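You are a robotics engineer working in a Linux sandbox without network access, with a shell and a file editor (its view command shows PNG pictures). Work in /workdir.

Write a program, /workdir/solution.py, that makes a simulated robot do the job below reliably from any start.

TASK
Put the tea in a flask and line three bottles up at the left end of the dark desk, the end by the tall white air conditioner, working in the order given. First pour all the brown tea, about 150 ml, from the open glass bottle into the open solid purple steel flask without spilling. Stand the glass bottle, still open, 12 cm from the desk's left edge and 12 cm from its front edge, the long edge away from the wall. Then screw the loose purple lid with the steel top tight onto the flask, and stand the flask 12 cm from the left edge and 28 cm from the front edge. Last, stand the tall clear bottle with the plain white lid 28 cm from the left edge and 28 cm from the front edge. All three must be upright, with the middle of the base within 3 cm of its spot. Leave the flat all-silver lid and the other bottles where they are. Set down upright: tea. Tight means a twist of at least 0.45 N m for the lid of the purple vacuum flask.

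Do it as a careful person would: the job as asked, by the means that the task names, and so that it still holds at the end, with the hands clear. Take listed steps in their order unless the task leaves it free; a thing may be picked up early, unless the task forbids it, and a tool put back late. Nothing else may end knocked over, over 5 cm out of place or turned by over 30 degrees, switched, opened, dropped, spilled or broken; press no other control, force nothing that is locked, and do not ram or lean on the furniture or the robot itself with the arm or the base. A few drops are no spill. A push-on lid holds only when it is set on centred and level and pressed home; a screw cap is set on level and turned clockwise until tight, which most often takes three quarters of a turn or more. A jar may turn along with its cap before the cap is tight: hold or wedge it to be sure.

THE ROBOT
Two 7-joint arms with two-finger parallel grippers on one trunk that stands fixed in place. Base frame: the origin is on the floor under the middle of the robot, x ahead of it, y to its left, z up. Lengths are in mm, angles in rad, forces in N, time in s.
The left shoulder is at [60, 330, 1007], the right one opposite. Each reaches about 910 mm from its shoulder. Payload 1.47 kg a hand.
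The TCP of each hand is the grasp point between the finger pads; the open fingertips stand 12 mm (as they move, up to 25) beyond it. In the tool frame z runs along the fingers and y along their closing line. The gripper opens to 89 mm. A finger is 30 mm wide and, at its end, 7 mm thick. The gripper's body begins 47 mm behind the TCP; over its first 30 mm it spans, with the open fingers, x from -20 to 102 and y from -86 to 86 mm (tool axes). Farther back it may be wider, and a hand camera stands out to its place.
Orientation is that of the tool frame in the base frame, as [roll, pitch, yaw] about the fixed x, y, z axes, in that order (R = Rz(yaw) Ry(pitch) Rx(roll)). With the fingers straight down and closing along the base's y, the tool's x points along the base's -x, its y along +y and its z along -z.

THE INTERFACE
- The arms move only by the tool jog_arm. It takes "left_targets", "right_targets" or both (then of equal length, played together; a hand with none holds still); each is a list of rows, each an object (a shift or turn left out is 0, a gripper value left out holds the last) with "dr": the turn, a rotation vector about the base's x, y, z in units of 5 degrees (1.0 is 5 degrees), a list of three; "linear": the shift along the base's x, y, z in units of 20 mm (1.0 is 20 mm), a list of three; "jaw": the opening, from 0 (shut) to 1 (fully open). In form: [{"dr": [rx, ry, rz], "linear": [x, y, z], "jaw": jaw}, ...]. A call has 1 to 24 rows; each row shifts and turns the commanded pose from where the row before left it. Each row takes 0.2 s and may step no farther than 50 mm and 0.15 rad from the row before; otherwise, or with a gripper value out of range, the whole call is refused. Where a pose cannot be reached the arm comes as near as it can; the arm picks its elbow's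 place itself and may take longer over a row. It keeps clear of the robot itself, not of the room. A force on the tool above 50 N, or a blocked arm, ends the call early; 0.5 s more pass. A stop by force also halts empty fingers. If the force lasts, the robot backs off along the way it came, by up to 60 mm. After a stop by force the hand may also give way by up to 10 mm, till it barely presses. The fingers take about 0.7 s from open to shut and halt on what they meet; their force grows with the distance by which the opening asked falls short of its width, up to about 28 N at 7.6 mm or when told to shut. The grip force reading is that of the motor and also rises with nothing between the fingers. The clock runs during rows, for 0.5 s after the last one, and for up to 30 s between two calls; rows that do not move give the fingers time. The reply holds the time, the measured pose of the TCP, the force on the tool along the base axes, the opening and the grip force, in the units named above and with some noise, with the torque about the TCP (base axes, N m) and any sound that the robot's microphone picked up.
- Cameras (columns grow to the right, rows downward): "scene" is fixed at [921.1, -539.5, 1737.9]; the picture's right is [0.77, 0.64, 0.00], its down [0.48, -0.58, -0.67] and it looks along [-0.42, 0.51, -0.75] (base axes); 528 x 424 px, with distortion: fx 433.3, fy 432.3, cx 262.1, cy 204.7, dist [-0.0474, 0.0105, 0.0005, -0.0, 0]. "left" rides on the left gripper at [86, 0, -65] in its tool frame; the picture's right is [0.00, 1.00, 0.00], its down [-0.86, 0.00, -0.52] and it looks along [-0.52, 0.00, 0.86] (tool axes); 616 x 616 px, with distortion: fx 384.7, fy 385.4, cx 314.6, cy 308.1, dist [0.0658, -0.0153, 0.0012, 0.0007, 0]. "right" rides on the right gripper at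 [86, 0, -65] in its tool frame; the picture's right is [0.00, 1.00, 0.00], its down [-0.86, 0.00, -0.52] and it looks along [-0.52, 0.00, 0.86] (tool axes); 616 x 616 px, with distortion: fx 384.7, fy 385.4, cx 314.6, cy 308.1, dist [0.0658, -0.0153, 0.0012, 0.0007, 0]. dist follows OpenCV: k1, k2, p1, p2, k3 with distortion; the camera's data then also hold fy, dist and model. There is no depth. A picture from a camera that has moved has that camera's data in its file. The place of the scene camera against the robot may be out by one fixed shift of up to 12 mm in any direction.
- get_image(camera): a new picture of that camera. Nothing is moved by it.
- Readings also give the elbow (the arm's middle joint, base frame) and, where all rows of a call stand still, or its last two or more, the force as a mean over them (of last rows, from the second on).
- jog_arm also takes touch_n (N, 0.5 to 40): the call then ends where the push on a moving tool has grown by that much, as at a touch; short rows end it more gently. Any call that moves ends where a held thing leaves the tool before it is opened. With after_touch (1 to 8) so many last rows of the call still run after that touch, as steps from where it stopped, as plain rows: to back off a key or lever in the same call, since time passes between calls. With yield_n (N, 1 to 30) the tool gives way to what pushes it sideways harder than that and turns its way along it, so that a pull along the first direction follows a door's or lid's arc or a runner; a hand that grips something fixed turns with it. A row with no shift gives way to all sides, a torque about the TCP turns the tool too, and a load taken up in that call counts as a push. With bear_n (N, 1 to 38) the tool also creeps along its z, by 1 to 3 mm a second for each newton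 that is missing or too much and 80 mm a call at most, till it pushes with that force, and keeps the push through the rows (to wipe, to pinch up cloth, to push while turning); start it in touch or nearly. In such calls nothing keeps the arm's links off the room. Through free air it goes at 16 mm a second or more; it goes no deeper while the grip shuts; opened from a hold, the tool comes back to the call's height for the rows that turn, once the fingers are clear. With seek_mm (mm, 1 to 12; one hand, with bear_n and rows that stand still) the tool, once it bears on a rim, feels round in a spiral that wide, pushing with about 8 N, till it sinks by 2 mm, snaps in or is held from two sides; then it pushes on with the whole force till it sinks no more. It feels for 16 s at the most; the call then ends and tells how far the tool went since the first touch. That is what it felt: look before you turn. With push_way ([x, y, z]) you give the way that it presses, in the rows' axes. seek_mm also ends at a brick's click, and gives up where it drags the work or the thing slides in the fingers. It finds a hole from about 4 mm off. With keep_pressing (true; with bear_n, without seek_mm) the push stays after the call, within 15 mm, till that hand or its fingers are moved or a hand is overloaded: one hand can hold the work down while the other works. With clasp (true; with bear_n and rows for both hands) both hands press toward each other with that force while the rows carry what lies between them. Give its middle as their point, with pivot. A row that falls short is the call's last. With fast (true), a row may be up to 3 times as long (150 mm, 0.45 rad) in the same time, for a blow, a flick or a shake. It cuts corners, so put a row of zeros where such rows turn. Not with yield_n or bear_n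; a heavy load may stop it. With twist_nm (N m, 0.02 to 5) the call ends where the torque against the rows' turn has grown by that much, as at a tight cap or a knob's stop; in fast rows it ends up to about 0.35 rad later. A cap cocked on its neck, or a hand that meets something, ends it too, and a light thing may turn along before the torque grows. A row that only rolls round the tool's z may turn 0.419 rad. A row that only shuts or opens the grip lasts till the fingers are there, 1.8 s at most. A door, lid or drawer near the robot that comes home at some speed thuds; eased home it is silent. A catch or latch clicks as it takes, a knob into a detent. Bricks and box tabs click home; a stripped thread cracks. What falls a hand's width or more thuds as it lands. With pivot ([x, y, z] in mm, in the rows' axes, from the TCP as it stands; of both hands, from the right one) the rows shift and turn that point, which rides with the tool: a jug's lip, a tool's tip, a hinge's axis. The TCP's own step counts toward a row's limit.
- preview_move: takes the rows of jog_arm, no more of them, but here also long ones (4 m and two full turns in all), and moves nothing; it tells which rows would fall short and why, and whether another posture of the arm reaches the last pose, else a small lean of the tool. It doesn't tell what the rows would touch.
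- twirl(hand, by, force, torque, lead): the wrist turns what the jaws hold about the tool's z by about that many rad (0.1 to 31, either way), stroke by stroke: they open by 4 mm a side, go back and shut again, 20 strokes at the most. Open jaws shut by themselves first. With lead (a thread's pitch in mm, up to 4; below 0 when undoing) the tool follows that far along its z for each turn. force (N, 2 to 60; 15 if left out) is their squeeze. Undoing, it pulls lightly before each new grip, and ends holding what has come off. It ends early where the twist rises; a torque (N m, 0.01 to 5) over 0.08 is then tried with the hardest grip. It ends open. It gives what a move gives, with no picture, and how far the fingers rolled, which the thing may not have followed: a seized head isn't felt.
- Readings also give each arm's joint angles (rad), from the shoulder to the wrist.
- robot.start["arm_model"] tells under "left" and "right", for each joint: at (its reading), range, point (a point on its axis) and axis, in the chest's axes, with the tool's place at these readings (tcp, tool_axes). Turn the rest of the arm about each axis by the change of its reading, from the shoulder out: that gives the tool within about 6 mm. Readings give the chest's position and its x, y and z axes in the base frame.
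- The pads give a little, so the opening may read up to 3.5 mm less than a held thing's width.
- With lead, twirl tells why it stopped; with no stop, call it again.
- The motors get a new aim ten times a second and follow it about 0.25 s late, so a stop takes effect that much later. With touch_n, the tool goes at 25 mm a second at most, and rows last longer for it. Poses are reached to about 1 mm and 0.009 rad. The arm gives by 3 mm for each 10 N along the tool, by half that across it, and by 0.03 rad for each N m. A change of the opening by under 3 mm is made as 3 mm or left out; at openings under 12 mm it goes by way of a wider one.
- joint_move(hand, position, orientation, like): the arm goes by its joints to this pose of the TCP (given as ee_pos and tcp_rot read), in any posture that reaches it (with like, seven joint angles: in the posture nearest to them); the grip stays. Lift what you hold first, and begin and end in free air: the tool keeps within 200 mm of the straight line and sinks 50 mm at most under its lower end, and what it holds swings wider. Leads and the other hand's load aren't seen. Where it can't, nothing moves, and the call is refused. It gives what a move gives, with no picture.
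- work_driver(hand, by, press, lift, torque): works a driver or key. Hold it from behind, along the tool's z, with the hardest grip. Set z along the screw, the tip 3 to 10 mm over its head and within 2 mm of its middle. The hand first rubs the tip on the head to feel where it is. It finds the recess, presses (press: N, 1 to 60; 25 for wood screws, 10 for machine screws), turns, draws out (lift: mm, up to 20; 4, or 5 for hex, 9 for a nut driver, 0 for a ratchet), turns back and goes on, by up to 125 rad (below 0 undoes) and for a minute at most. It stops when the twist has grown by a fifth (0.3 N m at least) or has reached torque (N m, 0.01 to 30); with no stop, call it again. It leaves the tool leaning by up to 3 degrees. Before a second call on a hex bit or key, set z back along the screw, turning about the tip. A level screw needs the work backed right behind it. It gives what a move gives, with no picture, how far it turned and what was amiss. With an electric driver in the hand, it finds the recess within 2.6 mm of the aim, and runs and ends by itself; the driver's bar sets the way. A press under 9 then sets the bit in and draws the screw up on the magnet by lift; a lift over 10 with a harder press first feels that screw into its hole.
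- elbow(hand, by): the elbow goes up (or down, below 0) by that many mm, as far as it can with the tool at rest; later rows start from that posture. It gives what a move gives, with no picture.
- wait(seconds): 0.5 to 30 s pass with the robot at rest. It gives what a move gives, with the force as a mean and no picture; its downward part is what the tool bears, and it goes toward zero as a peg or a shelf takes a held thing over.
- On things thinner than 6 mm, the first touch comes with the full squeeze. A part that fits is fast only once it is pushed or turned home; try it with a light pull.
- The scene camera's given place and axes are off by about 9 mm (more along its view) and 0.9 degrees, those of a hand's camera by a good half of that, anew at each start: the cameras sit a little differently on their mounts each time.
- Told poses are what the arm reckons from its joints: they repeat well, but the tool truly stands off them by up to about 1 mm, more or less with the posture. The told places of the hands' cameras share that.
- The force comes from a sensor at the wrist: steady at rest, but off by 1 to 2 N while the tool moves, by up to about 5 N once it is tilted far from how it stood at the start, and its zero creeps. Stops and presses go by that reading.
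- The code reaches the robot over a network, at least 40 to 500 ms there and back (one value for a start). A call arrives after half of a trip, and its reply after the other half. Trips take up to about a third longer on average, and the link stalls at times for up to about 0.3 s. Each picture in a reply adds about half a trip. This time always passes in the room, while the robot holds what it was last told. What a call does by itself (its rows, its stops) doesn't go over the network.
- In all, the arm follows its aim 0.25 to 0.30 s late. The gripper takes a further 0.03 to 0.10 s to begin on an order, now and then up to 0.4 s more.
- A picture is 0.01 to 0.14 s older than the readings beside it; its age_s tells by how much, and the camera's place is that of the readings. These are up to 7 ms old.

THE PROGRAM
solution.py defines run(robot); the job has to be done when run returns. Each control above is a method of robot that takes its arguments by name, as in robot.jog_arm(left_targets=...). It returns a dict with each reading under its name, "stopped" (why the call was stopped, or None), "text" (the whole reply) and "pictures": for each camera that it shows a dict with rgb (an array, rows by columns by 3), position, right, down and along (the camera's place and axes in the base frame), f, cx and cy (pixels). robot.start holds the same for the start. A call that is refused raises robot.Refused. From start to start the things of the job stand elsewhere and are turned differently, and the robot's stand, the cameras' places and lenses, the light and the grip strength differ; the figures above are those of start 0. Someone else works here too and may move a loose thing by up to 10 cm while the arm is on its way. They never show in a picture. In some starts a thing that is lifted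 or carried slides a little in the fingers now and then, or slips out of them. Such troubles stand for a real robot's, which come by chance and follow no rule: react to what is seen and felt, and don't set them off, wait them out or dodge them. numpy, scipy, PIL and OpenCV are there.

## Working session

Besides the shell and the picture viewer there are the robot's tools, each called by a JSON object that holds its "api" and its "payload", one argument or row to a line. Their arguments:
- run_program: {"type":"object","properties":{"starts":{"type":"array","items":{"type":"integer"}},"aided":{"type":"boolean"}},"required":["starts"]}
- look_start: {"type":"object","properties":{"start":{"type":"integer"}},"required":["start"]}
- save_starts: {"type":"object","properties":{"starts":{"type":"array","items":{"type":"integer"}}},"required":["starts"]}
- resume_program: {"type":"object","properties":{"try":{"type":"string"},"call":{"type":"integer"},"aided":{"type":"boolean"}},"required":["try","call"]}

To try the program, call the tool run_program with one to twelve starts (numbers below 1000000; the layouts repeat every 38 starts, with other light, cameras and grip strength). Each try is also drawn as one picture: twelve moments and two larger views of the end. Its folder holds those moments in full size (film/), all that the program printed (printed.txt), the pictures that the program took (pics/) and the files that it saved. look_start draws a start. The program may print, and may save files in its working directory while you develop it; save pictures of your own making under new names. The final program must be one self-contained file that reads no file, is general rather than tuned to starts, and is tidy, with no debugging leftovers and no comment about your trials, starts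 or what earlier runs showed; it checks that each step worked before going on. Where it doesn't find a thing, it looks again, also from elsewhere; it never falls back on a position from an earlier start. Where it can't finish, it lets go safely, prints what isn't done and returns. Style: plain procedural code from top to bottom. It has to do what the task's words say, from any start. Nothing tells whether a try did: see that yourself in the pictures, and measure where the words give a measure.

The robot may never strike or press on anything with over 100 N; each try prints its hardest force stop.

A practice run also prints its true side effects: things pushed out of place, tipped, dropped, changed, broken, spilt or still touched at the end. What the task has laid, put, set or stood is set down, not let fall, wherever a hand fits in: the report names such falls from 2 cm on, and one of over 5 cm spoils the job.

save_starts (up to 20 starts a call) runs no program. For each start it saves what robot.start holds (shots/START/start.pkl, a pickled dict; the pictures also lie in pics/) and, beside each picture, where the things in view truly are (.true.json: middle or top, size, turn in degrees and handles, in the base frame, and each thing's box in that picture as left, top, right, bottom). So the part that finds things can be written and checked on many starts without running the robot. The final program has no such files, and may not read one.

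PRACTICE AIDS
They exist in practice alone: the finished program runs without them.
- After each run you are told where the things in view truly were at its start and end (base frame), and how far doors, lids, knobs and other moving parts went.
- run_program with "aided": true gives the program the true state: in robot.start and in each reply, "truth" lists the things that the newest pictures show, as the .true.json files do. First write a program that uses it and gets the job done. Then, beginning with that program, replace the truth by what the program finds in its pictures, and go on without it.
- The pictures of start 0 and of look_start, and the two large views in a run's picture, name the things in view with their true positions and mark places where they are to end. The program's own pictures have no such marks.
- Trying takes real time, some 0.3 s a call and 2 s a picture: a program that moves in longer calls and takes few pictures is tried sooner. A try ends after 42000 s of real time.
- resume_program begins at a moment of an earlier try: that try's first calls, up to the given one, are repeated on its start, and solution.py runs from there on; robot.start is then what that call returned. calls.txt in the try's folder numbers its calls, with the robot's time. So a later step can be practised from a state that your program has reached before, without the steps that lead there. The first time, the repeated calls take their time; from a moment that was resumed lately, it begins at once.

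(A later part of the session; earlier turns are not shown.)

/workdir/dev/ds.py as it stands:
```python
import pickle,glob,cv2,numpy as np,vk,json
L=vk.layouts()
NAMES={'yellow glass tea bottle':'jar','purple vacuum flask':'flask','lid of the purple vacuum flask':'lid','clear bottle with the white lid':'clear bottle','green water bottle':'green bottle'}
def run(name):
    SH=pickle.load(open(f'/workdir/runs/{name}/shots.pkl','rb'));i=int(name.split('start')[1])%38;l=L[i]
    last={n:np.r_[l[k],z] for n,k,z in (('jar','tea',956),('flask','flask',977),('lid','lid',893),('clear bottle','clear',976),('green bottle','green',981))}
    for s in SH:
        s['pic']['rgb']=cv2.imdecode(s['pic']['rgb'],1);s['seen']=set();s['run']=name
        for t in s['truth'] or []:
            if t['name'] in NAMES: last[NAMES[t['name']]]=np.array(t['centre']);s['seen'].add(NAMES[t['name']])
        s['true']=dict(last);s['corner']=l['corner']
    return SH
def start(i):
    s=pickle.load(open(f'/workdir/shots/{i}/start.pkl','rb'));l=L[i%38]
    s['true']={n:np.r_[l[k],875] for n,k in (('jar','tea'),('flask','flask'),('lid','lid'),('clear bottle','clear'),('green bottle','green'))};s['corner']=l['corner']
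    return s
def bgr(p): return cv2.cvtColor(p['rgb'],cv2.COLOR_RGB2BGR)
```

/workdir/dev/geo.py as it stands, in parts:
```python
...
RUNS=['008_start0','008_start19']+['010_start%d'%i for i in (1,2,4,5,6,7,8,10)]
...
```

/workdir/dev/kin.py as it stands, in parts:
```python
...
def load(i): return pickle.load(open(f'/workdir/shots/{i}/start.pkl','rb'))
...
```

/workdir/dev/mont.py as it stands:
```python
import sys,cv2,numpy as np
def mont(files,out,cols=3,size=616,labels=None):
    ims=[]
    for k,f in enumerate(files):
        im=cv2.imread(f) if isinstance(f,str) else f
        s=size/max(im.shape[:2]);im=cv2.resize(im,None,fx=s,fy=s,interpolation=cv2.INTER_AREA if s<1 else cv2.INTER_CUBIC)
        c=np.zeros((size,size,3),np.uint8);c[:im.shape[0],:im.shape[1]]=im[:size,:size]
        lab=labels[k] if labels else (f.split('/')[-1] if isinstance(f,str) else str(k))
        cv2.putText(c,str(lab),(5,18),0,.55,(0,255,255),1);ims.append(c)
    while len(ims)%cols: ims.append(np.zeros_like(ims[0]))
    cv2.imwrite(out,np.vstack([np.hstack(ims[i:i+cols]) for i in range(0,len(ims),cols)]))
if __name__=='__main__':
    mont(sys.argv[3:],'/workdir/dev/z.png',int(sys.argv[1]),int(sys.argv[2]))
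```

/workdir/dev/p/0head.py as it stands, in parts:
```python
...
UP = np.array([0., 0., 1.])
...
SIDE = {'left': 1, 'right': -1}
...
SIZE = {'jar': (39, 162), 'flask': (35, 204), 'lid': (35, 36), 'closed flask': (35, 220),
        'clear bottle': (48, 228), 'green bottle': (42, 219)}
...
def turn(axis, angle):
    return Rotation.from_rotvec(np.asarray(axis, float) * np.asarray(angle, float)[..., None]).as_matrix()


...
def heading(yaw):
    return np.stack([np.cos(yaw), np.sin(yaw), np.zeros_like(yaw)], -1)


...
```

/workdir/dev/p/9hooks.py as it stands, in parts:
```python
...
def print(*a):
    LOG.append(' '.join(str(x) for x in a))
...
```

View /workdir/dev/z.png

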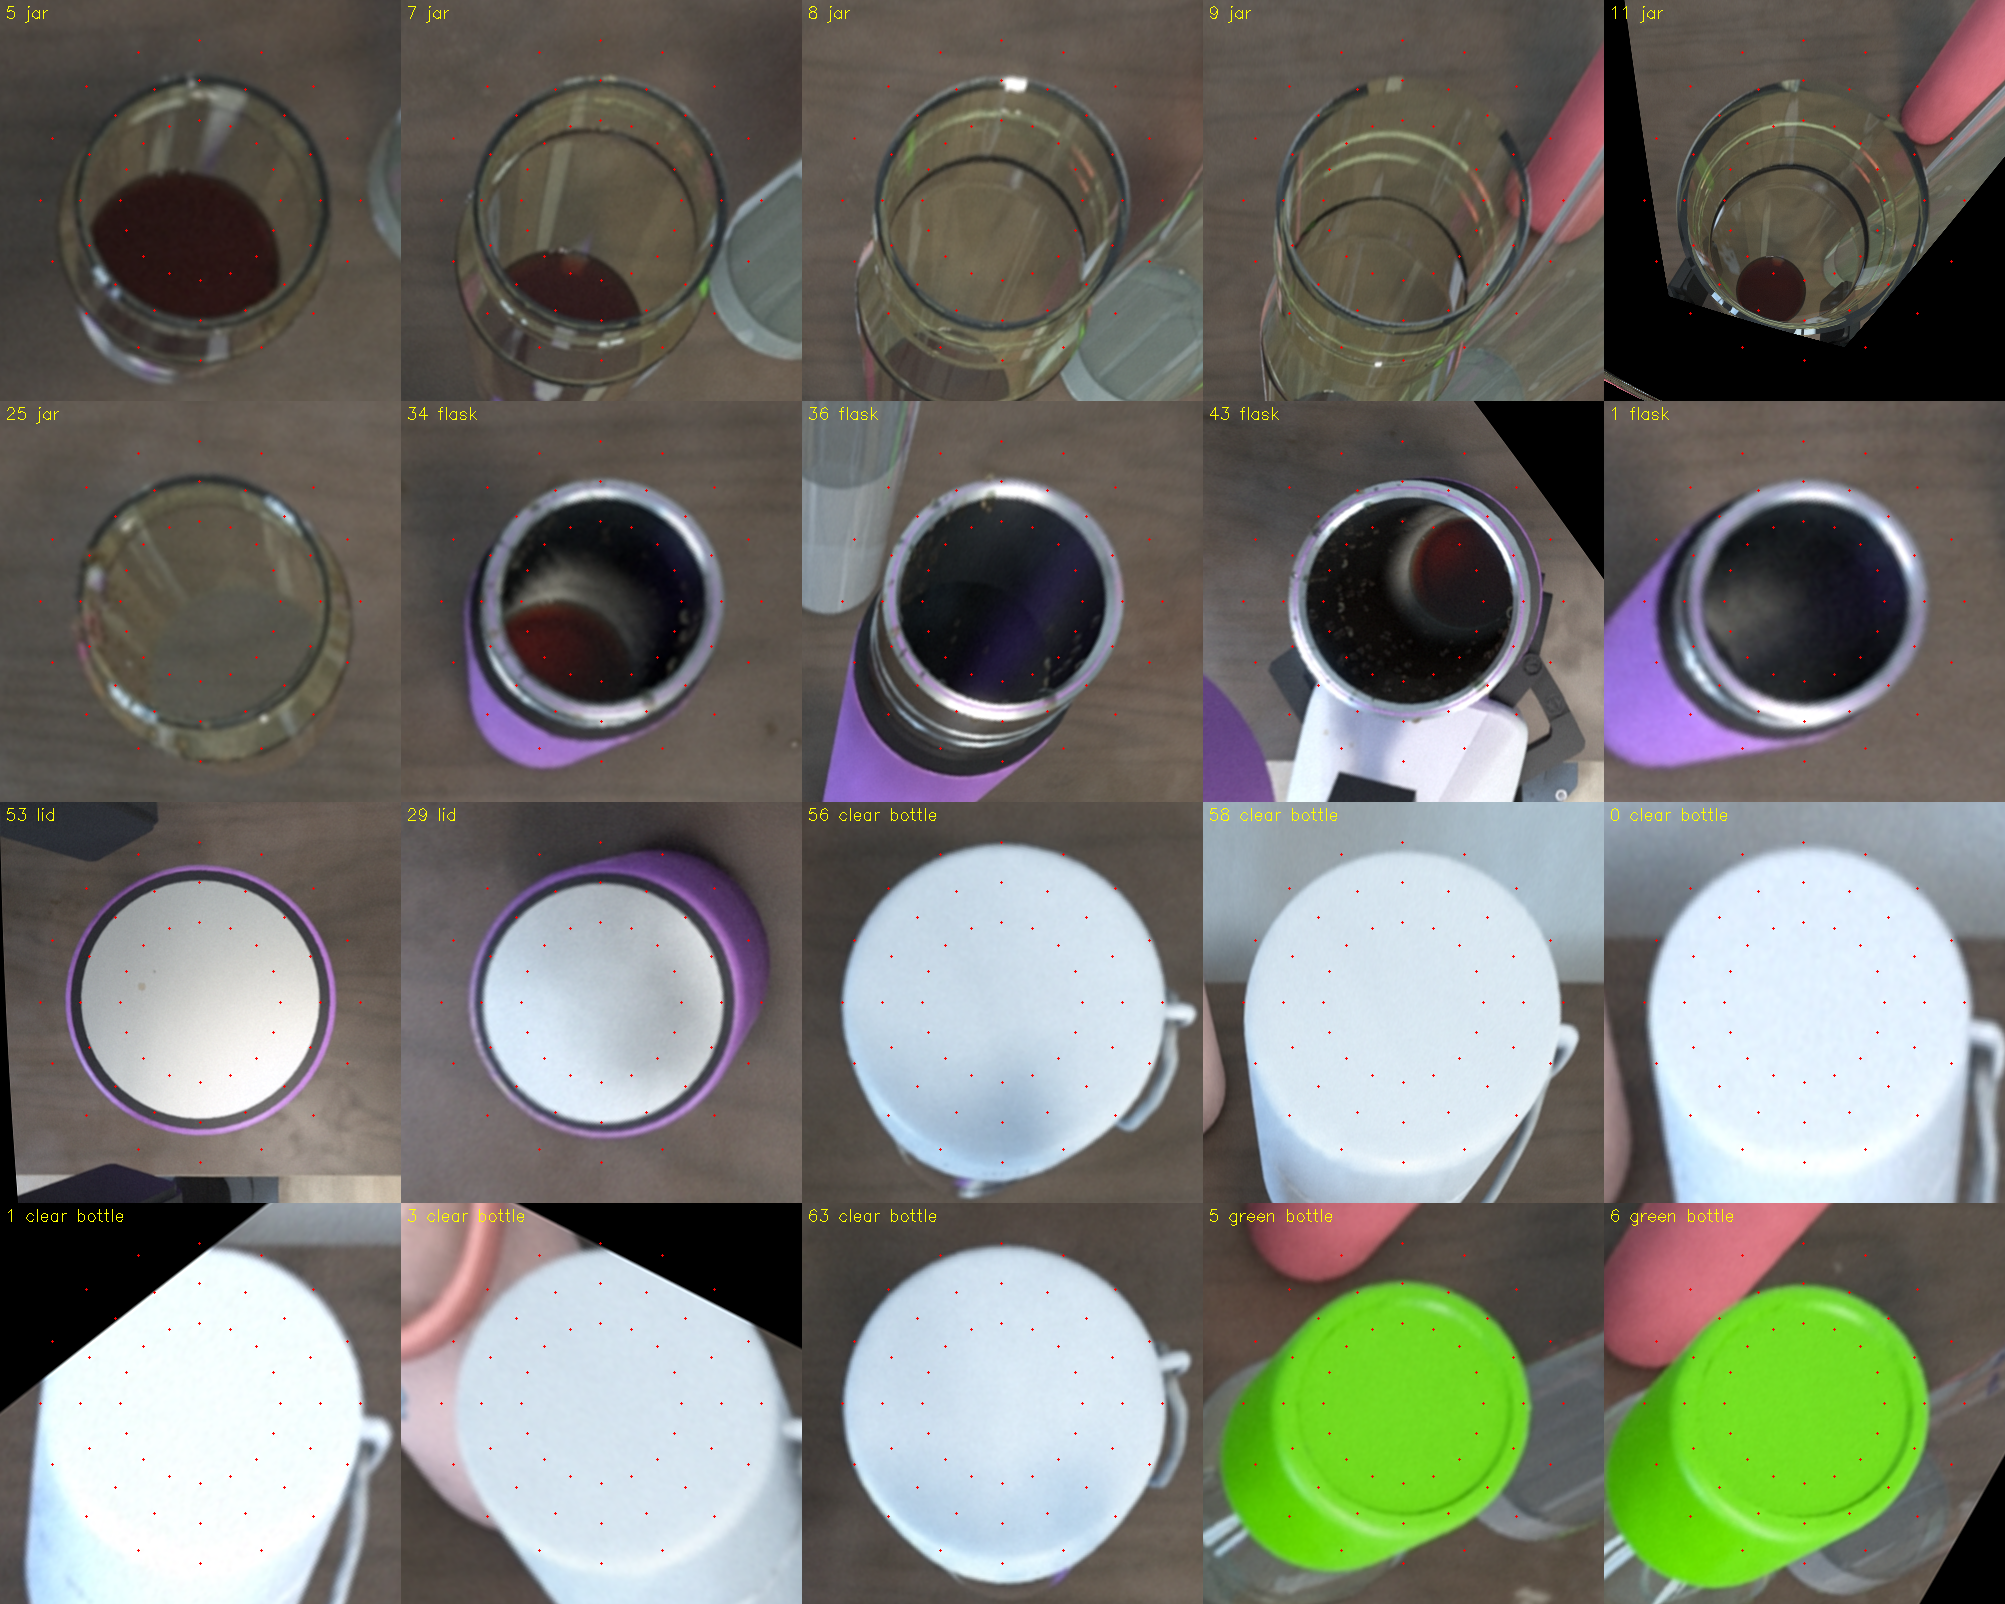

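View /workdir/dev/z1.png

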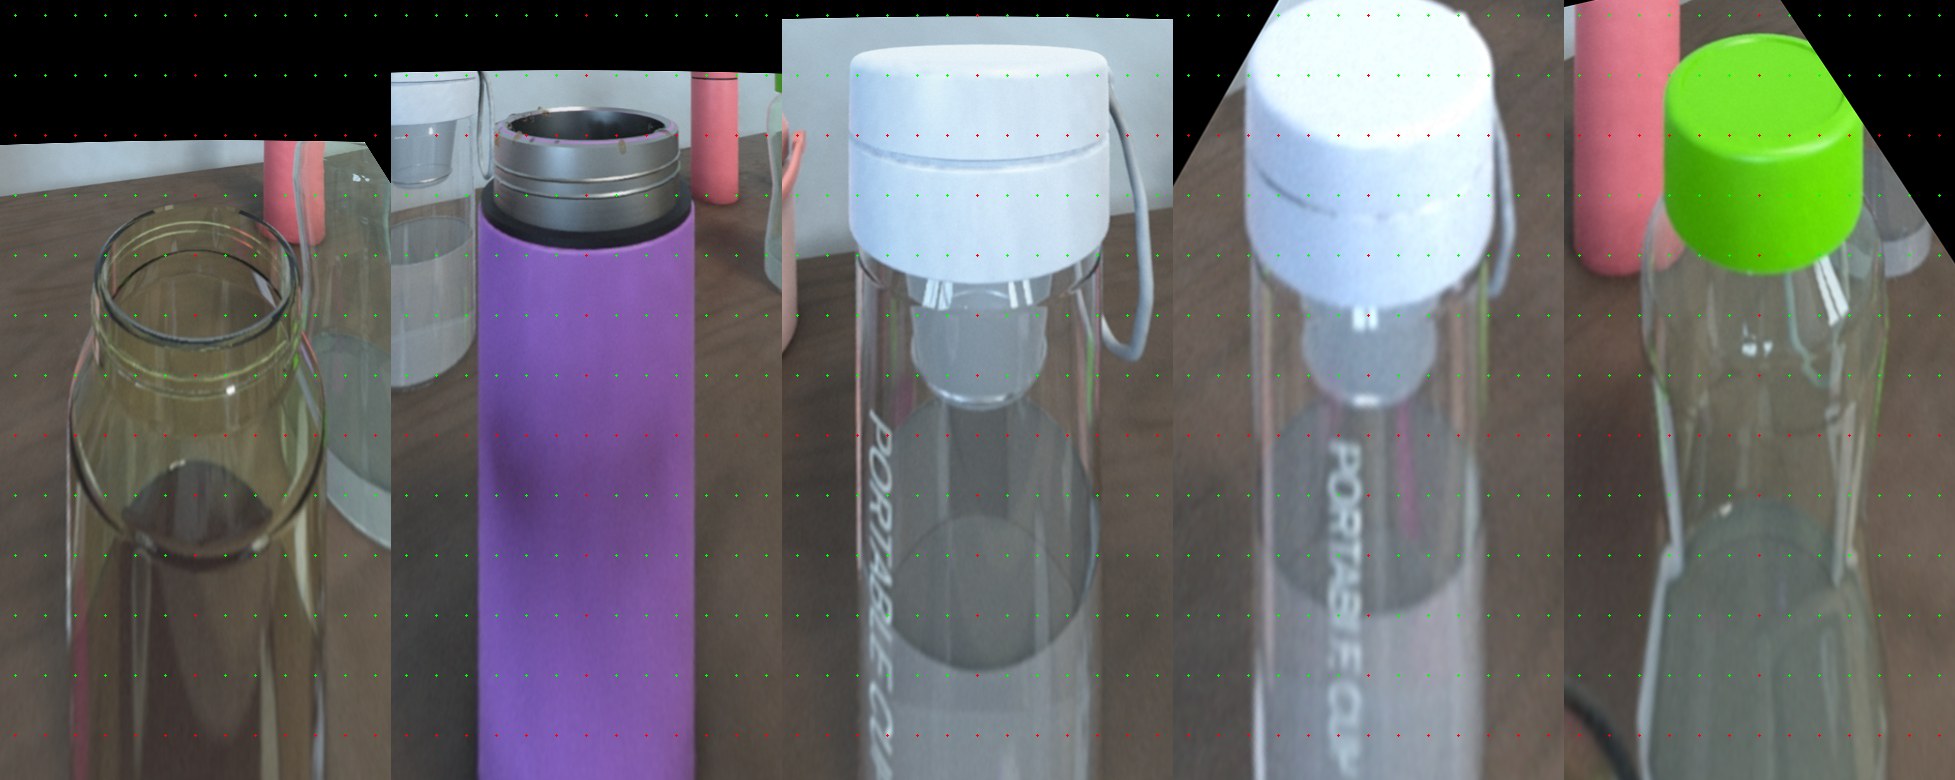

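```bash
cd /workdir/dev; cat > p/1eye.py <<'E'
# ---------------------------------------------------------------- seeing

# Weights of the logarithms of red, green and blue, scaled so that a clear edge is a step of about 1.
COLOURS = {'light': (1.3, 1.3, 1.3), 'purple': (2, -6, 4), 'yellow': (0, 14, -14), 'green': (-2, 4, -2)}
# The edges of each thing, as seen from a camera: the whole of a circle, its near or its far arc, or the wall's
# two sides. Each has a radius, a height, a colour, and the way (outward, upward) to where that colour is stronger.
LID_EDGES = [('whole', 29.8, 36.5, 'light', (-1, 0)), ('whole', 32.5, 36, 'purple', (1, 0)),
             ('far', 34, 34, 'purple', (-1, 0))]
WALL_EDGES = [('sides', 34.5, (10, 160), 'purple', (-1, 0)), ('near', 33.5, 2, 'purple', (-1, 1))]
EDGES = {
    'jar': [('far', 31.7, 161, 'yellow', (-1, 0)), ('whole', 29.3, 161, 'light', (-1, 0)),
            ('whole', 31.7, 161, 'light', (1, 0)), ('sides', 38.5, (50, 115), 'yellow', (-1, 0)),
            ('sides', 31.5, (140, 160), 'yellow', (-1, 0))],
    'flask': [('whole', 25.7, 203.7, 'light', (1, 0)), ('near', 34, 171, 'purple', (1, -1))] + WALL_EDGES,
    'lid': LID_EDGES + [('near', 34.5, 1, 'purple', (-1, 1))],
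    'closed flask': [(part, radius, height + 184, *rest) for part, radius, height, *rest in LID_EDGES] + WALL_EDGES,
    'clear bottle': [('far', 40, 225, 'light', (-1, 0)), ('sides', 40.5, (172, 222), 'light', (-1, 0)),
                     ('near', 40.5, 168, 'light', (-1, 1))],
    'green bottle': [('far', 31, 216, 'green', (-1, 0)), ('sides', 31.5, (185, 213), 'green', (-1, 0)),
                     ('near', 31.5, 180, 'green', (-1, 1))]}

mount = {hand: np.zeros(6) for hand in SIDE}   # how each camera is shifted and turned from its given place


def view_of(hand, picture):
    """A picture without distortion, as one layer for each colour, with the camera's given place."""
    lens = np.array([[picture['f'], 0, picture['cx']], [0, picture['fy'], picture['cy']], [0, 0, 1]])
    image = np.log(cv2.GaussianBlur(np.float32(picture['rgb']), (0, 0), .8) + 15)
    maps = cv2.initUndistortRectifyMap(lens, np.array(picture['dist'], float), None, lens, image.shape[1::-1],
                                       cv2.CV_32FC1)
    image = cv2.remap(image, *maps, cv2.INTER_LINEAR, borderValue=[np.nan] * 3)
    return {'hand': hand, 'lens': lens, 'position': np.array(picture['position'], float),
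            'axes': np.array([picture['right'], picture['down'], picture['along']]).T,
            **{colour: image @ np.float32(weights) for colour, weights in COLOURS.items()}}


def camera(view):
    """The camera's true place and axes."""
    shift, tilt = mount[view['hand']].reshape(2, 3)
    return view['position'] + view['axes'] @ shift, view['axes'] @ turn(tilt, 1 / 300)


def project(view, points):
    position, axes = camera(view)
    rays = np.float32(points - position) @ np.float32(axes @ view['lens'].T)
    return rays[..., :2] / np.maximum(rays[..., 2:], 1e-3)


def sample(view, colour, points):
    """The colour at a table of points; NaN outside the picture."""
    return cv2.remap(view[colour], np.clip(project(view, points), -9, 9999), None, cv2.INTER_LINEAR, borderValue=np.nan)


def match(view, name, places, slack):
    """How well the picture shows the thing's edges at each of the places, give or take slack: from -1 to 1."""
    to_camera = camera(view)[0] - places
    toward = np.arctan2(to_camera[:, 1:2], to_camera[:, :1])
    distance = np.linalg.norm(to_camera[:, :2], axis=1, keepdims=True)
    along = np.linspace(-1, 1, 24)
    total, count = 0, 0
    for part, radius, heights, colour, (outward, upward) in EDGES[name]:
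        side = np.arccos(radius / np.maximum(distance, radius))
        angle = {'whole': 3 * along, 'near': side * along, 'far': np.pi + (3 - side) * along,
                 'sides': side * np.sign(along)}[part]
        out = heading(np.float32(toward + angle))
        height = np.interp(np.abs(along), (0, 1), np.resize(heights, 2))
        points = places[:, None] + radius * out + height[:, None] * UP
        gap = np.maximum(slack, np.linalg.norm(to_camera - height.mean() * UP, axis=1) / 300)[:, None, None]
        across = gap * (outward * out + upward * UP)
        step = sample(view, colour, points + across) - sample(view, colour, points - across)
        weight = np.isfinite(step) * (np.minimum(side, 1) if part in ('near', 'sides') else 1)
        total += (weight * np.nan_to_num(step / (1 + np.abs(step)))).mean(1)
        count += weight.mean(1)
    return total / np.maximum(count, 1)


def grid(middle, reach, step, rise=0):
    level, upright = (np.arange(-round(r / step), round(r / step) + 1) * step for r in (reach, rise))
    return middle + np.stack(np.meshgrid(level, level, upright), -1).reshape(-1, 3)


def locate(view, name, place, reach, rise=0):
    """The best match within reach of the place, and within rise of its height. Returns it and its score."""
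    for step in (4, 1.3, .5, .2):
        places = grid(place, reach, step, rise)
        scores = match(view, name, places, .8 * step)
        place, reach, rise = places[scores.argmax()], 1.5 * step, min(rise, 1.5 * step)
    return place, scores.max()

E
cat > ev.py <<'E'
import ds,cv2,numpy as np,pickle,sys,time,warnings
from geo import RUNS
src=open('p/0head.py').read()+open('p/1eye.py').read();exec(src)
CAL=pickle.load(open('cal.pkl','rb'))
np.set_printoptions(precision=2,suppress=True,linewidth=200)
def cases(runs=RUNS):
    for name in runs:
        for h in SIDE: mount[h]=CAL[name][h]
        for i,s in enumerate(ds.run(name)):
            T=s['true'];v=view_of(s['cam'],s['pic']);tag=s['tag'][-1];who=s['tag'][0]
            names=['jar','flask','lid','clear bottle','green bottle'] if 'survey' in who else [tag]
            for n in names:
                if n in s['held'].values() and not (n=='flask' and s['cam']=='left'): continue
                if n=='lid' and T['lid'][2]>900: continue
                X=np.r_[T['flask' if n=='closed flask' else n][:2],875.]
                u=project(v,X+SIZE[n][1]*UP*.9)
                if 'survey' in who and not (20<u[0]<596 and 20<u[1]<596): continue
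                yield name,i,n,v,X,who,s
if __name__=='__main__':
    R=[]
    for name,i,n,v,X,who,s in cases():
        t=time.time();p,sc=locate(v,n,X+[5,-3,0],16);t=time.time()-t
        G=grid(X+[1,2,0],120,4);S=match(v,n,G,3.2);far=np.linalg.norm(G-X,axis=1)>14
        q,fs=locate(v,n,G[far][S[far].argmax()],0)
        if np.linalg.norm(q-X)<9: fs=0
        R.append((n,name,i,'survey' in who,np.linalg.norm(p-X),sc,S[~far].max(),S[far].max(),fs,np.linalg.norm(camera(v)[0]-X-SIZE[n][1]*UP),t))
    pickle.dump(R,open('ev.pkl','wb'))
    for n in EDGES:
        A=np.array([r[4:] for r in R if r[0]==n]);print(n,len(A),'err/score/coarse/falsecoarse/falsefine/dist/t');print(np.percentile(A,[0,5,50,95,100],axis=0))
        for r in [r for r in R if r[0]==n and (r[4]>3 or r[7]>r[6])][:12]: print('    ',r[1:4],np.array(r[4:]))
E
time python3 ev.py
```

```text
jar 127 err/score/coarse/falsecoarse/falsefine/dist/t
[[  0.1    0.06   0.08   0.15   0.    44.37   0.01]
 [  0.44   0.11   0.12   0.17   0.12  50.43   0.01]
 [  2.55   0.17   0.25   0.23   0.19 240.76   0.01]
 [ 22.98   0.34   0.36   0.46   0.36 439.29   0.01]
 [ 27.37   0.42   0.43   0.64   0.44 477.44   0.02]]
     ('008_start0', 3, True) [ 10.82   0.06   0.09   0.29   0.21 364.76   0.01]
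     ('008_start0', 5, False) [ 14.06   0.29   0.24   0.29   0.29 290.85   0.01]
     ('008_start0', 6, False) [ 14.94   0.28   0.2    0.29   0.28 247.47   0.01]
     ('008_start0', 7, False) [ 14.89   0.21   0.16   0.23   0.21 198.73   0.01]
     ('008_start0', 9, False) [ 19.63   0.13   0.27   0.24   0.13 125.46   0.01]
     ('008_start0', 10, False) [ 5.03  0.14  0.26  0.24  0.22 92.19  0.01]
     ('008_start0', 11, False) [ 1.5   0.16  0.24  0.32  0.14 59.75  0.01]
     ('008_start0', 25, False) [  6.11   0.19   0.24   0.17   0.19 290.74   0.01]
     ('008_start19', 3, True) [ 14.62   0.14   0.13   0.26   0.2  331.79   0.01]
     ('008_start19', 5, False) [ 10.54   0.14   0.14   0.23   0.18 280.48   0.01]
     ('008_start19', 6, False) [  5.76   0.17   0.25   0.21   0.16 237.61   0.01]
     ('008_start19', 8, False) [  1.97   0.23   0.37   0.64   0.42 146.27   0.01]
flask 172 err/score/coarse/falsecoarse/falsefine/dist/t
[[  0.1    0.28   0.38   0.15   0.    59.93   0.01]
 [  0.2    0.33   0.41   0.16   0.    90.89   0.01]
 [  0.71   0.45   0.58   0.3    0.18 299.91   0.01]
 [  2.28   0.68   0.73   0.38   0.32 360.23   0.01]
 [  4.     0.79   0.85   0.42   0.36 365.07   0.01]]
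     ('008_start19', 42, False) [  3.07   0.43   0.45   0.25   0.   227.15   0.01]
     ('010_start6', 42, False) [  3.23   0.68   0.73   0.31   0.   268.07   0.01]
     ('010_start8', 0, True) [  4.     0.52   0.6    0.18   0.15 306.46   0.01]
lid 103 err/score/coarse/falsecoarse/falsefine/dist/t
[[  0.     0.2    0.31   0.07   0.    95.57   0.01]
 [  0.1    0.3    0.33   0.08   0.01 103.25   0.01]
 [  0.63   0.44   0.4    0.15   0.16 339.04   0.01]
 [  1.91   0.49   0.45   0.3    0.38 473.81   0.01]
 [  3.35   0.5    0.47   0.51   0.48 488.14   0.02]]
     ('008_start19', 31, False) [  0.3    0.38   0.43   0.43   0.34 125.44   0.01]
     ('008_start19', 32, False) [  0.1    0.3    0.39   0.45   0.44 102.88   0.01]
     ('010_start6', 0, True) [  3.04   0.45   0.34   0.12   0.18 450.48   0.01]
     ('010_start6', 3, True) [  3.14   0.45   0.41   0.15   0.16 463.75   0.01]
     ('010_start8', 0, True) [  3.35   0.47   0.39   0.1    0.08 456.83   0.01]
     ('010_start10', 31, False) [  0.42   0.34   0.41   0.51   0.38 123.13   0.01]
     ('010_start10', 32, False) [  0.14   0.21   0.41   0.43   0.42 103.     0.01]
closed flask 88 err/score/coarse/falsecoarse/falsefine/dist/t
[[  0.     0.31   0.28   0.07   0.    75.     0.01]
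 [  0.1    0.39   0.3    0.09   0.    80.45   0.01]
 [  0.6    0.48   0.34   0.11   0.06 177.42   0.01]
 [  1.28   0.52   0.47   0.17   0.12 225.72   0.01]
 [  2.14   0.52   0.49   0.22   0.15 228.95   0.01]]
clear bottle 104 err/score/coarse/falsecoarse/falsefine/dist/t
[[  0.1    0.05   0.09   0.22   0.    70.02   0.  ]
 [  0.32   0.1    0.16   0.27   0.    76.82   0.  ]
 [  4.26   0.53   0.67   0.38   0.22 215.15   0.  ]
 [ 29.15   0.64   0.76   0.53   0.37 405.3    0.01]
 [ 40.85   0.67   0.77   0.61   0.44 412.35   0.01]]
     ('008_start0', 0, True) [  4.8    0.58   0.68   0.5    0.31 402.53   0.01]
     ('008_start0', 1, True) [  3.64   0.62   0.74   0.33   0.   379.17   0.01]
     ('008_start0', 3, True) [  4.37   0.57   0.66   0.35   0.25 371.39   0.01]
     ('008_start0', 4, True) [  4.43   0.55   0.67   0.45   0.33 407.89   0.01]
     ('008_start0', 58, False) [  4.83   0.35   0.68   0.33   0.17 145.56   0.01]
     ('008_start0', 59, False) [ 18.74   0.2    0.36   0.34   0.18 140.1    0.01]
     ('008_start0', 60, False) [ 36.14   0.1    0.15   0.42   0.25 142.96   0.01]
     ('008_start0', 61, False) [ 18.75   0.13   0.32   0.46   0.21 110.39   0.01]
     ('008_start0', 62, False) [28.35  0.14  0.42  0.43  0.11 80.01  0.  ]
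     ('008_start19', 0, True) [  7.12   0.58   0.71   0.52   0.   412.35   0.01]
     ('008_start19', 1, True) [  5.     0.6    0.69   0.36   0.   374.53   0.01]
     ('008_start19', 3, True) [ 10.6    0.38   0.51   0.37   0.25 380.94   0.01]
green bottle 1 err/score/coarse/falsecoarse/falsefine/dist/t
[[  3.76   0.76   0.81   0.43   0.   472.54   0.01]
 [  3.76   0.76   0.81   0.43   0.   472.54   0.01]
 [  3.76   0.76   0.81   0.43   0.   472.54   0.01]
 [  3.76   0.76   0.81   0.43   0.   472.54   0.01]
 [  3.76   0.76   0.81   0.43   0.   472.54   0.01]]
     ('008_start19', 4, True) [  3.76   0.76   0.81   0.43   0.   472.54   0.01]
real	0m46.303s
user	0m47.105s
sys	0m1.183s
```

```bash
cd /workdir/dev; cat > v2.py <<'E'
from ev import *
import mont
def lay(v,colour,s):
    a=np.nan_to_num(v[colour]-np.nanmedian(v[colour]));return cv2.cvtColor(np.uint8(np.clip(128+s*a,0,255)),cv2.COLOR_GRAY2BGR)
ims=[];labs=[]
for name,i,n,col in eval(sys.argv[1]):
    for h in SIDE: mount[h]=CAL[name][h]
    s=ds.run(name)[i];v=view_of(s['cam'],s['pic']);X=np.r_[s['true'][n][:2],875.]
    im=cv2.undistort(ds.bgr(s['pic']),v['lens'],np.array(s['pic']['dist'],float));L=lay(v,col,40)
    P=np.concatenate([X+SIZE[n][0]*heading(np.arange(0,6.3,.3))+z*UP for z in (0,SIZE[n][1])]);u=project(v,P);lo,hi=np.clip(u.min(0),0,616),np.clip(u.max(0),0,616);c=(lo+hi)/2;r=min(308,(hi-lo).max()*.7)
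    c=np.clip(c,r,616-r);sl=(slice(int(c[1]-r),int(c[1]+r)),slice(int(c[0]-r),int(c[0]+r)))
    for q in project(v,X+{'jar':31.5,'clear bottle':40}.get(n,30)*heading(np.arange(0,6.3,.3))+(SIZE[n][1]-1)*UP): cv2.circle(L,tuple(int(k) for k in q),1,(0,0,255),-1)
    ims+=[im[sl],L[sl]];labs+=[f'{name[4:]} {i}','']
mont.mont(ims,'z.png',6,320,labs)
E
python3 v2.py "[('008_start0',i,'jar','yellow') for i in (3,5,7,9)]+[('008_start19',i,'jar','yellow') for i in (3,5,8)]+[('010_start7',i,'jar','yellow') for i in (0,6)]+[('008_start0',i,'clear bottle','light') for i in (1,56,59,60,61,62)]"
```

```text
(no output)
```

View /workdir/dev/z.png

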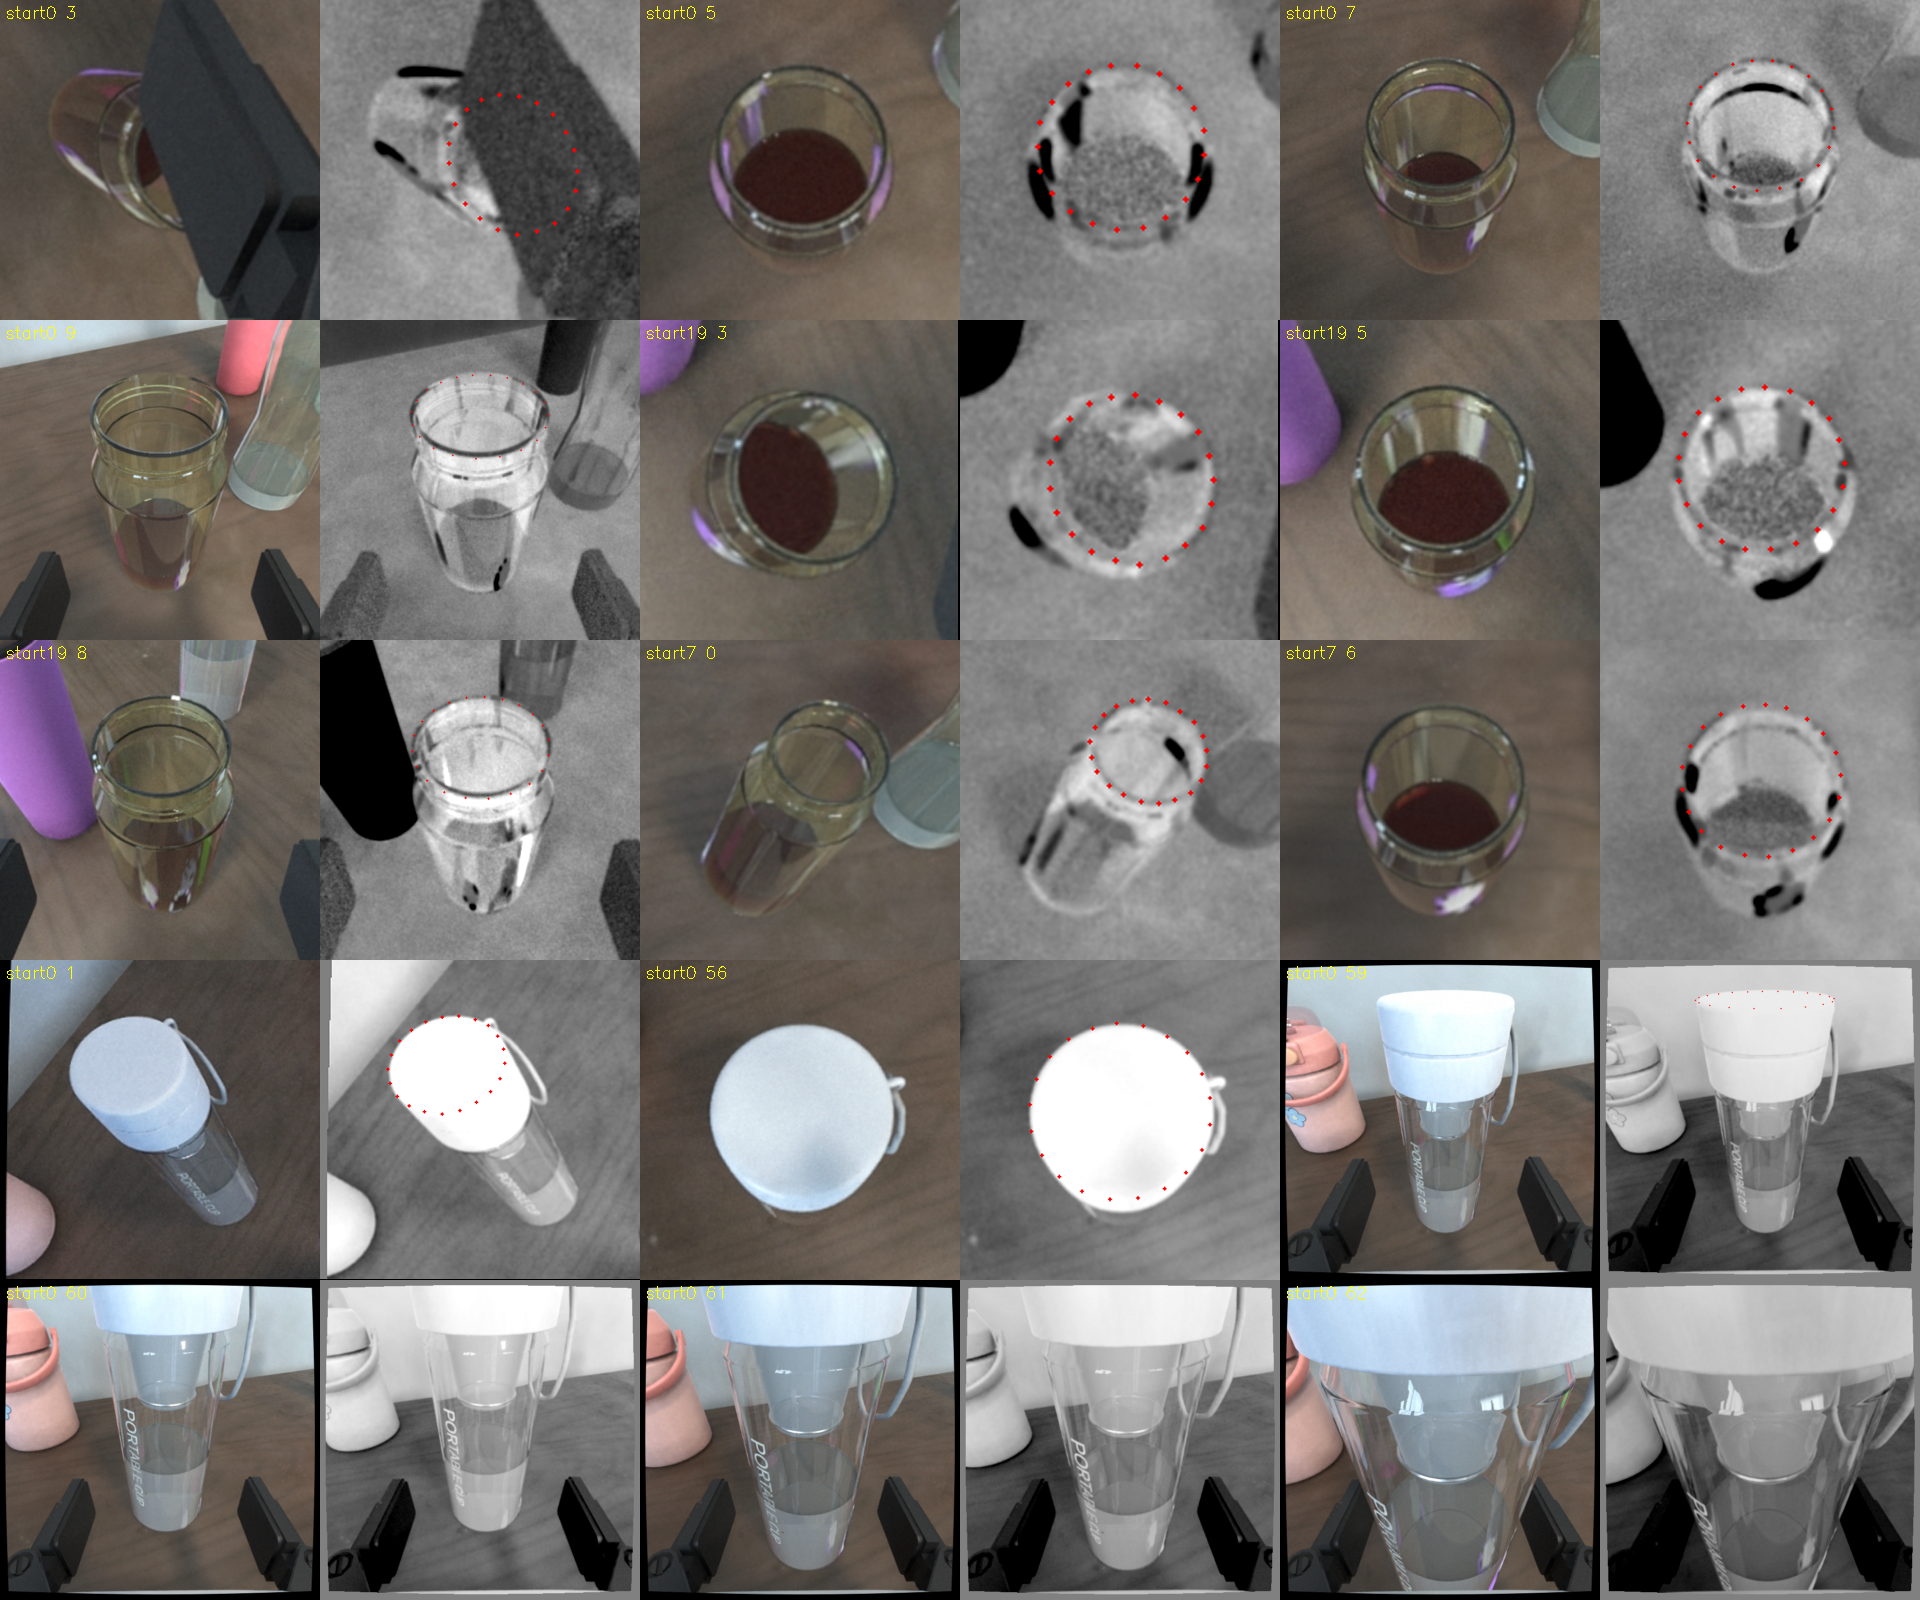

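```bash
cd /workdir/dev; cat > tune.py <<'E'
from ev import *
n=sys.argv[1]
C=[(v,X,mount[v['hand']].copy(),i) for name,i,m,v,X,who,s in cases() if m==n and (i>4)][::2]
print(len(C))
def sc(e):
    EDGES['t']=[e];out=[]
    for v,X,c,i in C:
        mount[v['hand']]=c;out.append(match(v,'t',X[None],.6)[0])
    return np.mean(out)
for e in eval(sys.argv[2]):
    part,r,h,col,way=e;best=[]
    for dr in np.arange(-3,3.1,.5):
        for dh in ([0] if part=='sides' else np.arange(-6,6.1,1.5)):
            best.append((sc((part,r+dr,h if part=='sides' else h+dh,col,way)),r+dr,dh))
    best.sort(reverse=True);print(e,np.round(best[:3],2).tolist(),flush=True)
E
(python3 tune.py jar "[('far',31.7,161,'yellow',(-1,0)),('whole',29.3,161,'light',(-1,0)),('whole',29.3,161,'yellow',(-1,0)),('whole',31.7,161,'light',(1,0)),('sides',38.5,(50,115),'yellow',(-1,0)),('sides',31.5,(140,160),'yellow',(-1,0)),('near',38,116,'light',(1,-1)),('near',38,119,'light',(-1,1)),('near',36,2,'yellow',(-1,1)),('far',30,138,'light',(0,1)),('far',30,136,'light',(0,-1))]" > t1.txt &
python3 tune.py "clear bottle" "[('far',40,225,'light',(-1,0)),('sides',40.5,(172,222),'light',(-1,0)),('near',40.5,168,'light',(-1,1)),('near',40.5,174,'light',(0,1)),('near',36,2,'light',(-1,1)),('sides',38,(5,50),'light',(-1,0)),('near',36,2,'yellow',(1,-1)),('sides',38,(5,50),'yellow',(1,0)),('near',37,55,'light',(1,-1))]"; python3 tune.py flask "[('near',34,171,'purple',(1,-1)),('sides',34.5,(10,160),'purple',(-1,0)),('near',33.5,2,'purple',(-1,1))]";  python3 tune.py lid "[('whole',32.5,36,'purple',(1,0)),('far',34,34,'purple',(-1,0)),('whole',29.8,36.5,'light',(-1,0))]"; wait); cat t1.txt
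```

```text
32
('far', 40, 225, 'light', (-1, 0)) [[0.24, 40.5, 1.5], [0.23, 40.0, 1.5], [0.22, 41.0, 0.0]]
('sides', 40.5, (172, 222), 'light', (-1, 0)) [[0.25, 41.0, 0.0], [0.25, 40.5, 0.0], [0.23, 41.5, 0.0]]
('near', 40.5, 168, 'light', (-1, 1)) [[0.2, 39.5, 6.0], [0.19, 39.0, 6.0], [0.19, 40.0, 6.0]]
('near', 40.5, 174, 'light', (0, 1)) [[0.15, 40.5, 4.5], [0.15, 41.0, 4.5], [0.14, 40.0, 4.5]]
('near', 36, 2, 'light', (-1, 1)) [[0.28, 38.0, 3.0], [0.27, 38.5, 4.5], [0.27, 37.5, 1.5]]
('sides', 38, (5, 50), 'light', (-1, 0)) [[0.31, 38.0, 0.0], [0.3, 38.5, 0.0], [0.3, 37.5, 0.0]]
('near', 36, 2, 'yellow', (1, -1)) [[0.24, 37.5, 0.0], [0.24, 38.0, 1.5], [0.23, 38.0, 3.0]]
('sides', 38, (5, 50), 'yellow', (1, 0)) [[0.22, 38.0, 0.0], [0.22, 37.5, 0.0], [0.21, 38.5, 0.0]]
('near', 37, 55, 'light', (1, -1)) [[-0.08, 36.5, -1.5], [-0.08, 36.5, 0.0], [-0.08, 37.0, -6.0]]
66
('near', 34, 171, 'purple', (1, -1)) [[0.36, 31.0, 6.0], [0.35, 31.5, 6.0], [0.34, 32.0, 6.0]]
('sides', 34.5, (10, 160), 'purple', (-1, 0)) [[0.49, 34.5, 0.0], [0.48, 35.0, 0.0], [0.46, 34.0, 0.0]]
('near', 33.5, 2, 'purple', (-1, 1)) [[0.53, 34.5, 0.0], [0.53, 34.5, -1.5], [0.52, 35.0, 1.5]]
32
('whole', 32.5, 36, 'purple', (1, 0)) [[0.42, 32.0, 0.0], [0.41, 31.5, 0.0], [0.4, 32.0, -1.5]]
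('far', 34, 34, 'purple', (-1, 0)) [[0.36, 35.5, 0.0], [0.35, 35.0, 1.5], [0.34, 35.0, 0.0]]
('whole', 29.8, 36.5, 'light', (-1, 0)) [[0.64, 29.8, 0.0], [0.61, 30.3, 0.0], [0.57, 29.3, 0.0]]
44
('far', 31.7, 161, 'yellow', (-1, 0)) [[0.26, 29.2, 1.5], [0.26, 29.7, 1.5], [0.25, 28.7, 1.5]]
('whole', 29.3, 161, 'light', (-1, 0)) [[0.11, 30.3, 0.0], [0.1, 29.8, 0.0], [0.1, 30.3, -1.5]]
('whole', 29.3, 161, 'yellow', (-1, 0)) [[0.2, 28.8, 1.5], [0.19, 29.3, 1.5], [0.18, 28.8, 3.0]]
('whole', 31.7, 161, 'light', (1, 0)) [[0.17, 32.2, 0.0], [0.15, 31.7, 0.0], [0.13, 31.7, 1.5]]
('sides', 38.5, (50, 115), 'yellow', (-1, 0)) [[0.11, 38.0, 0.0], [0.11, 38.5, 0.0], [0.11, 37.5, 0.0]]
('sides', 31.5, (140, 160), 'yellow', (-1, 0)) [[0.1, 30.0, 0.0], [0.09, 29.5, 0.0], [0.06, 30.5, 0.0]]
('near', 38, 116, 'light', (1, -1)) [[0.14, 38.5, 6.0], [0.13, 38.5, 4.5], [0.13, 39.0, 6.0]]
('near', 38, 119, 'light', (-1, 1)) [[0.08, 37.0, 6.0], [0.06, 37.0, 4.5], [0.05, 37.5, 6.0]]
('near', 36, 2, 'yellow', (-1, 1)) [[0.07, 36.0, -6.0], [0.07, 36.0, -4.5], [0.07, 36.5, -3.0]]
('far', 30, 138, 'light', (0, 1)) [[0.13, 31.0, 4.5], [0.13, 29.5, 6.0], [0.12, 30.5, 4.5]]
('far', 30, 136, 'light', (0, -1)) [[0.13, 29.0, 6.0], [0.13, 29.5, 6.0], [0.11, 30.0, 4.5]]
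```

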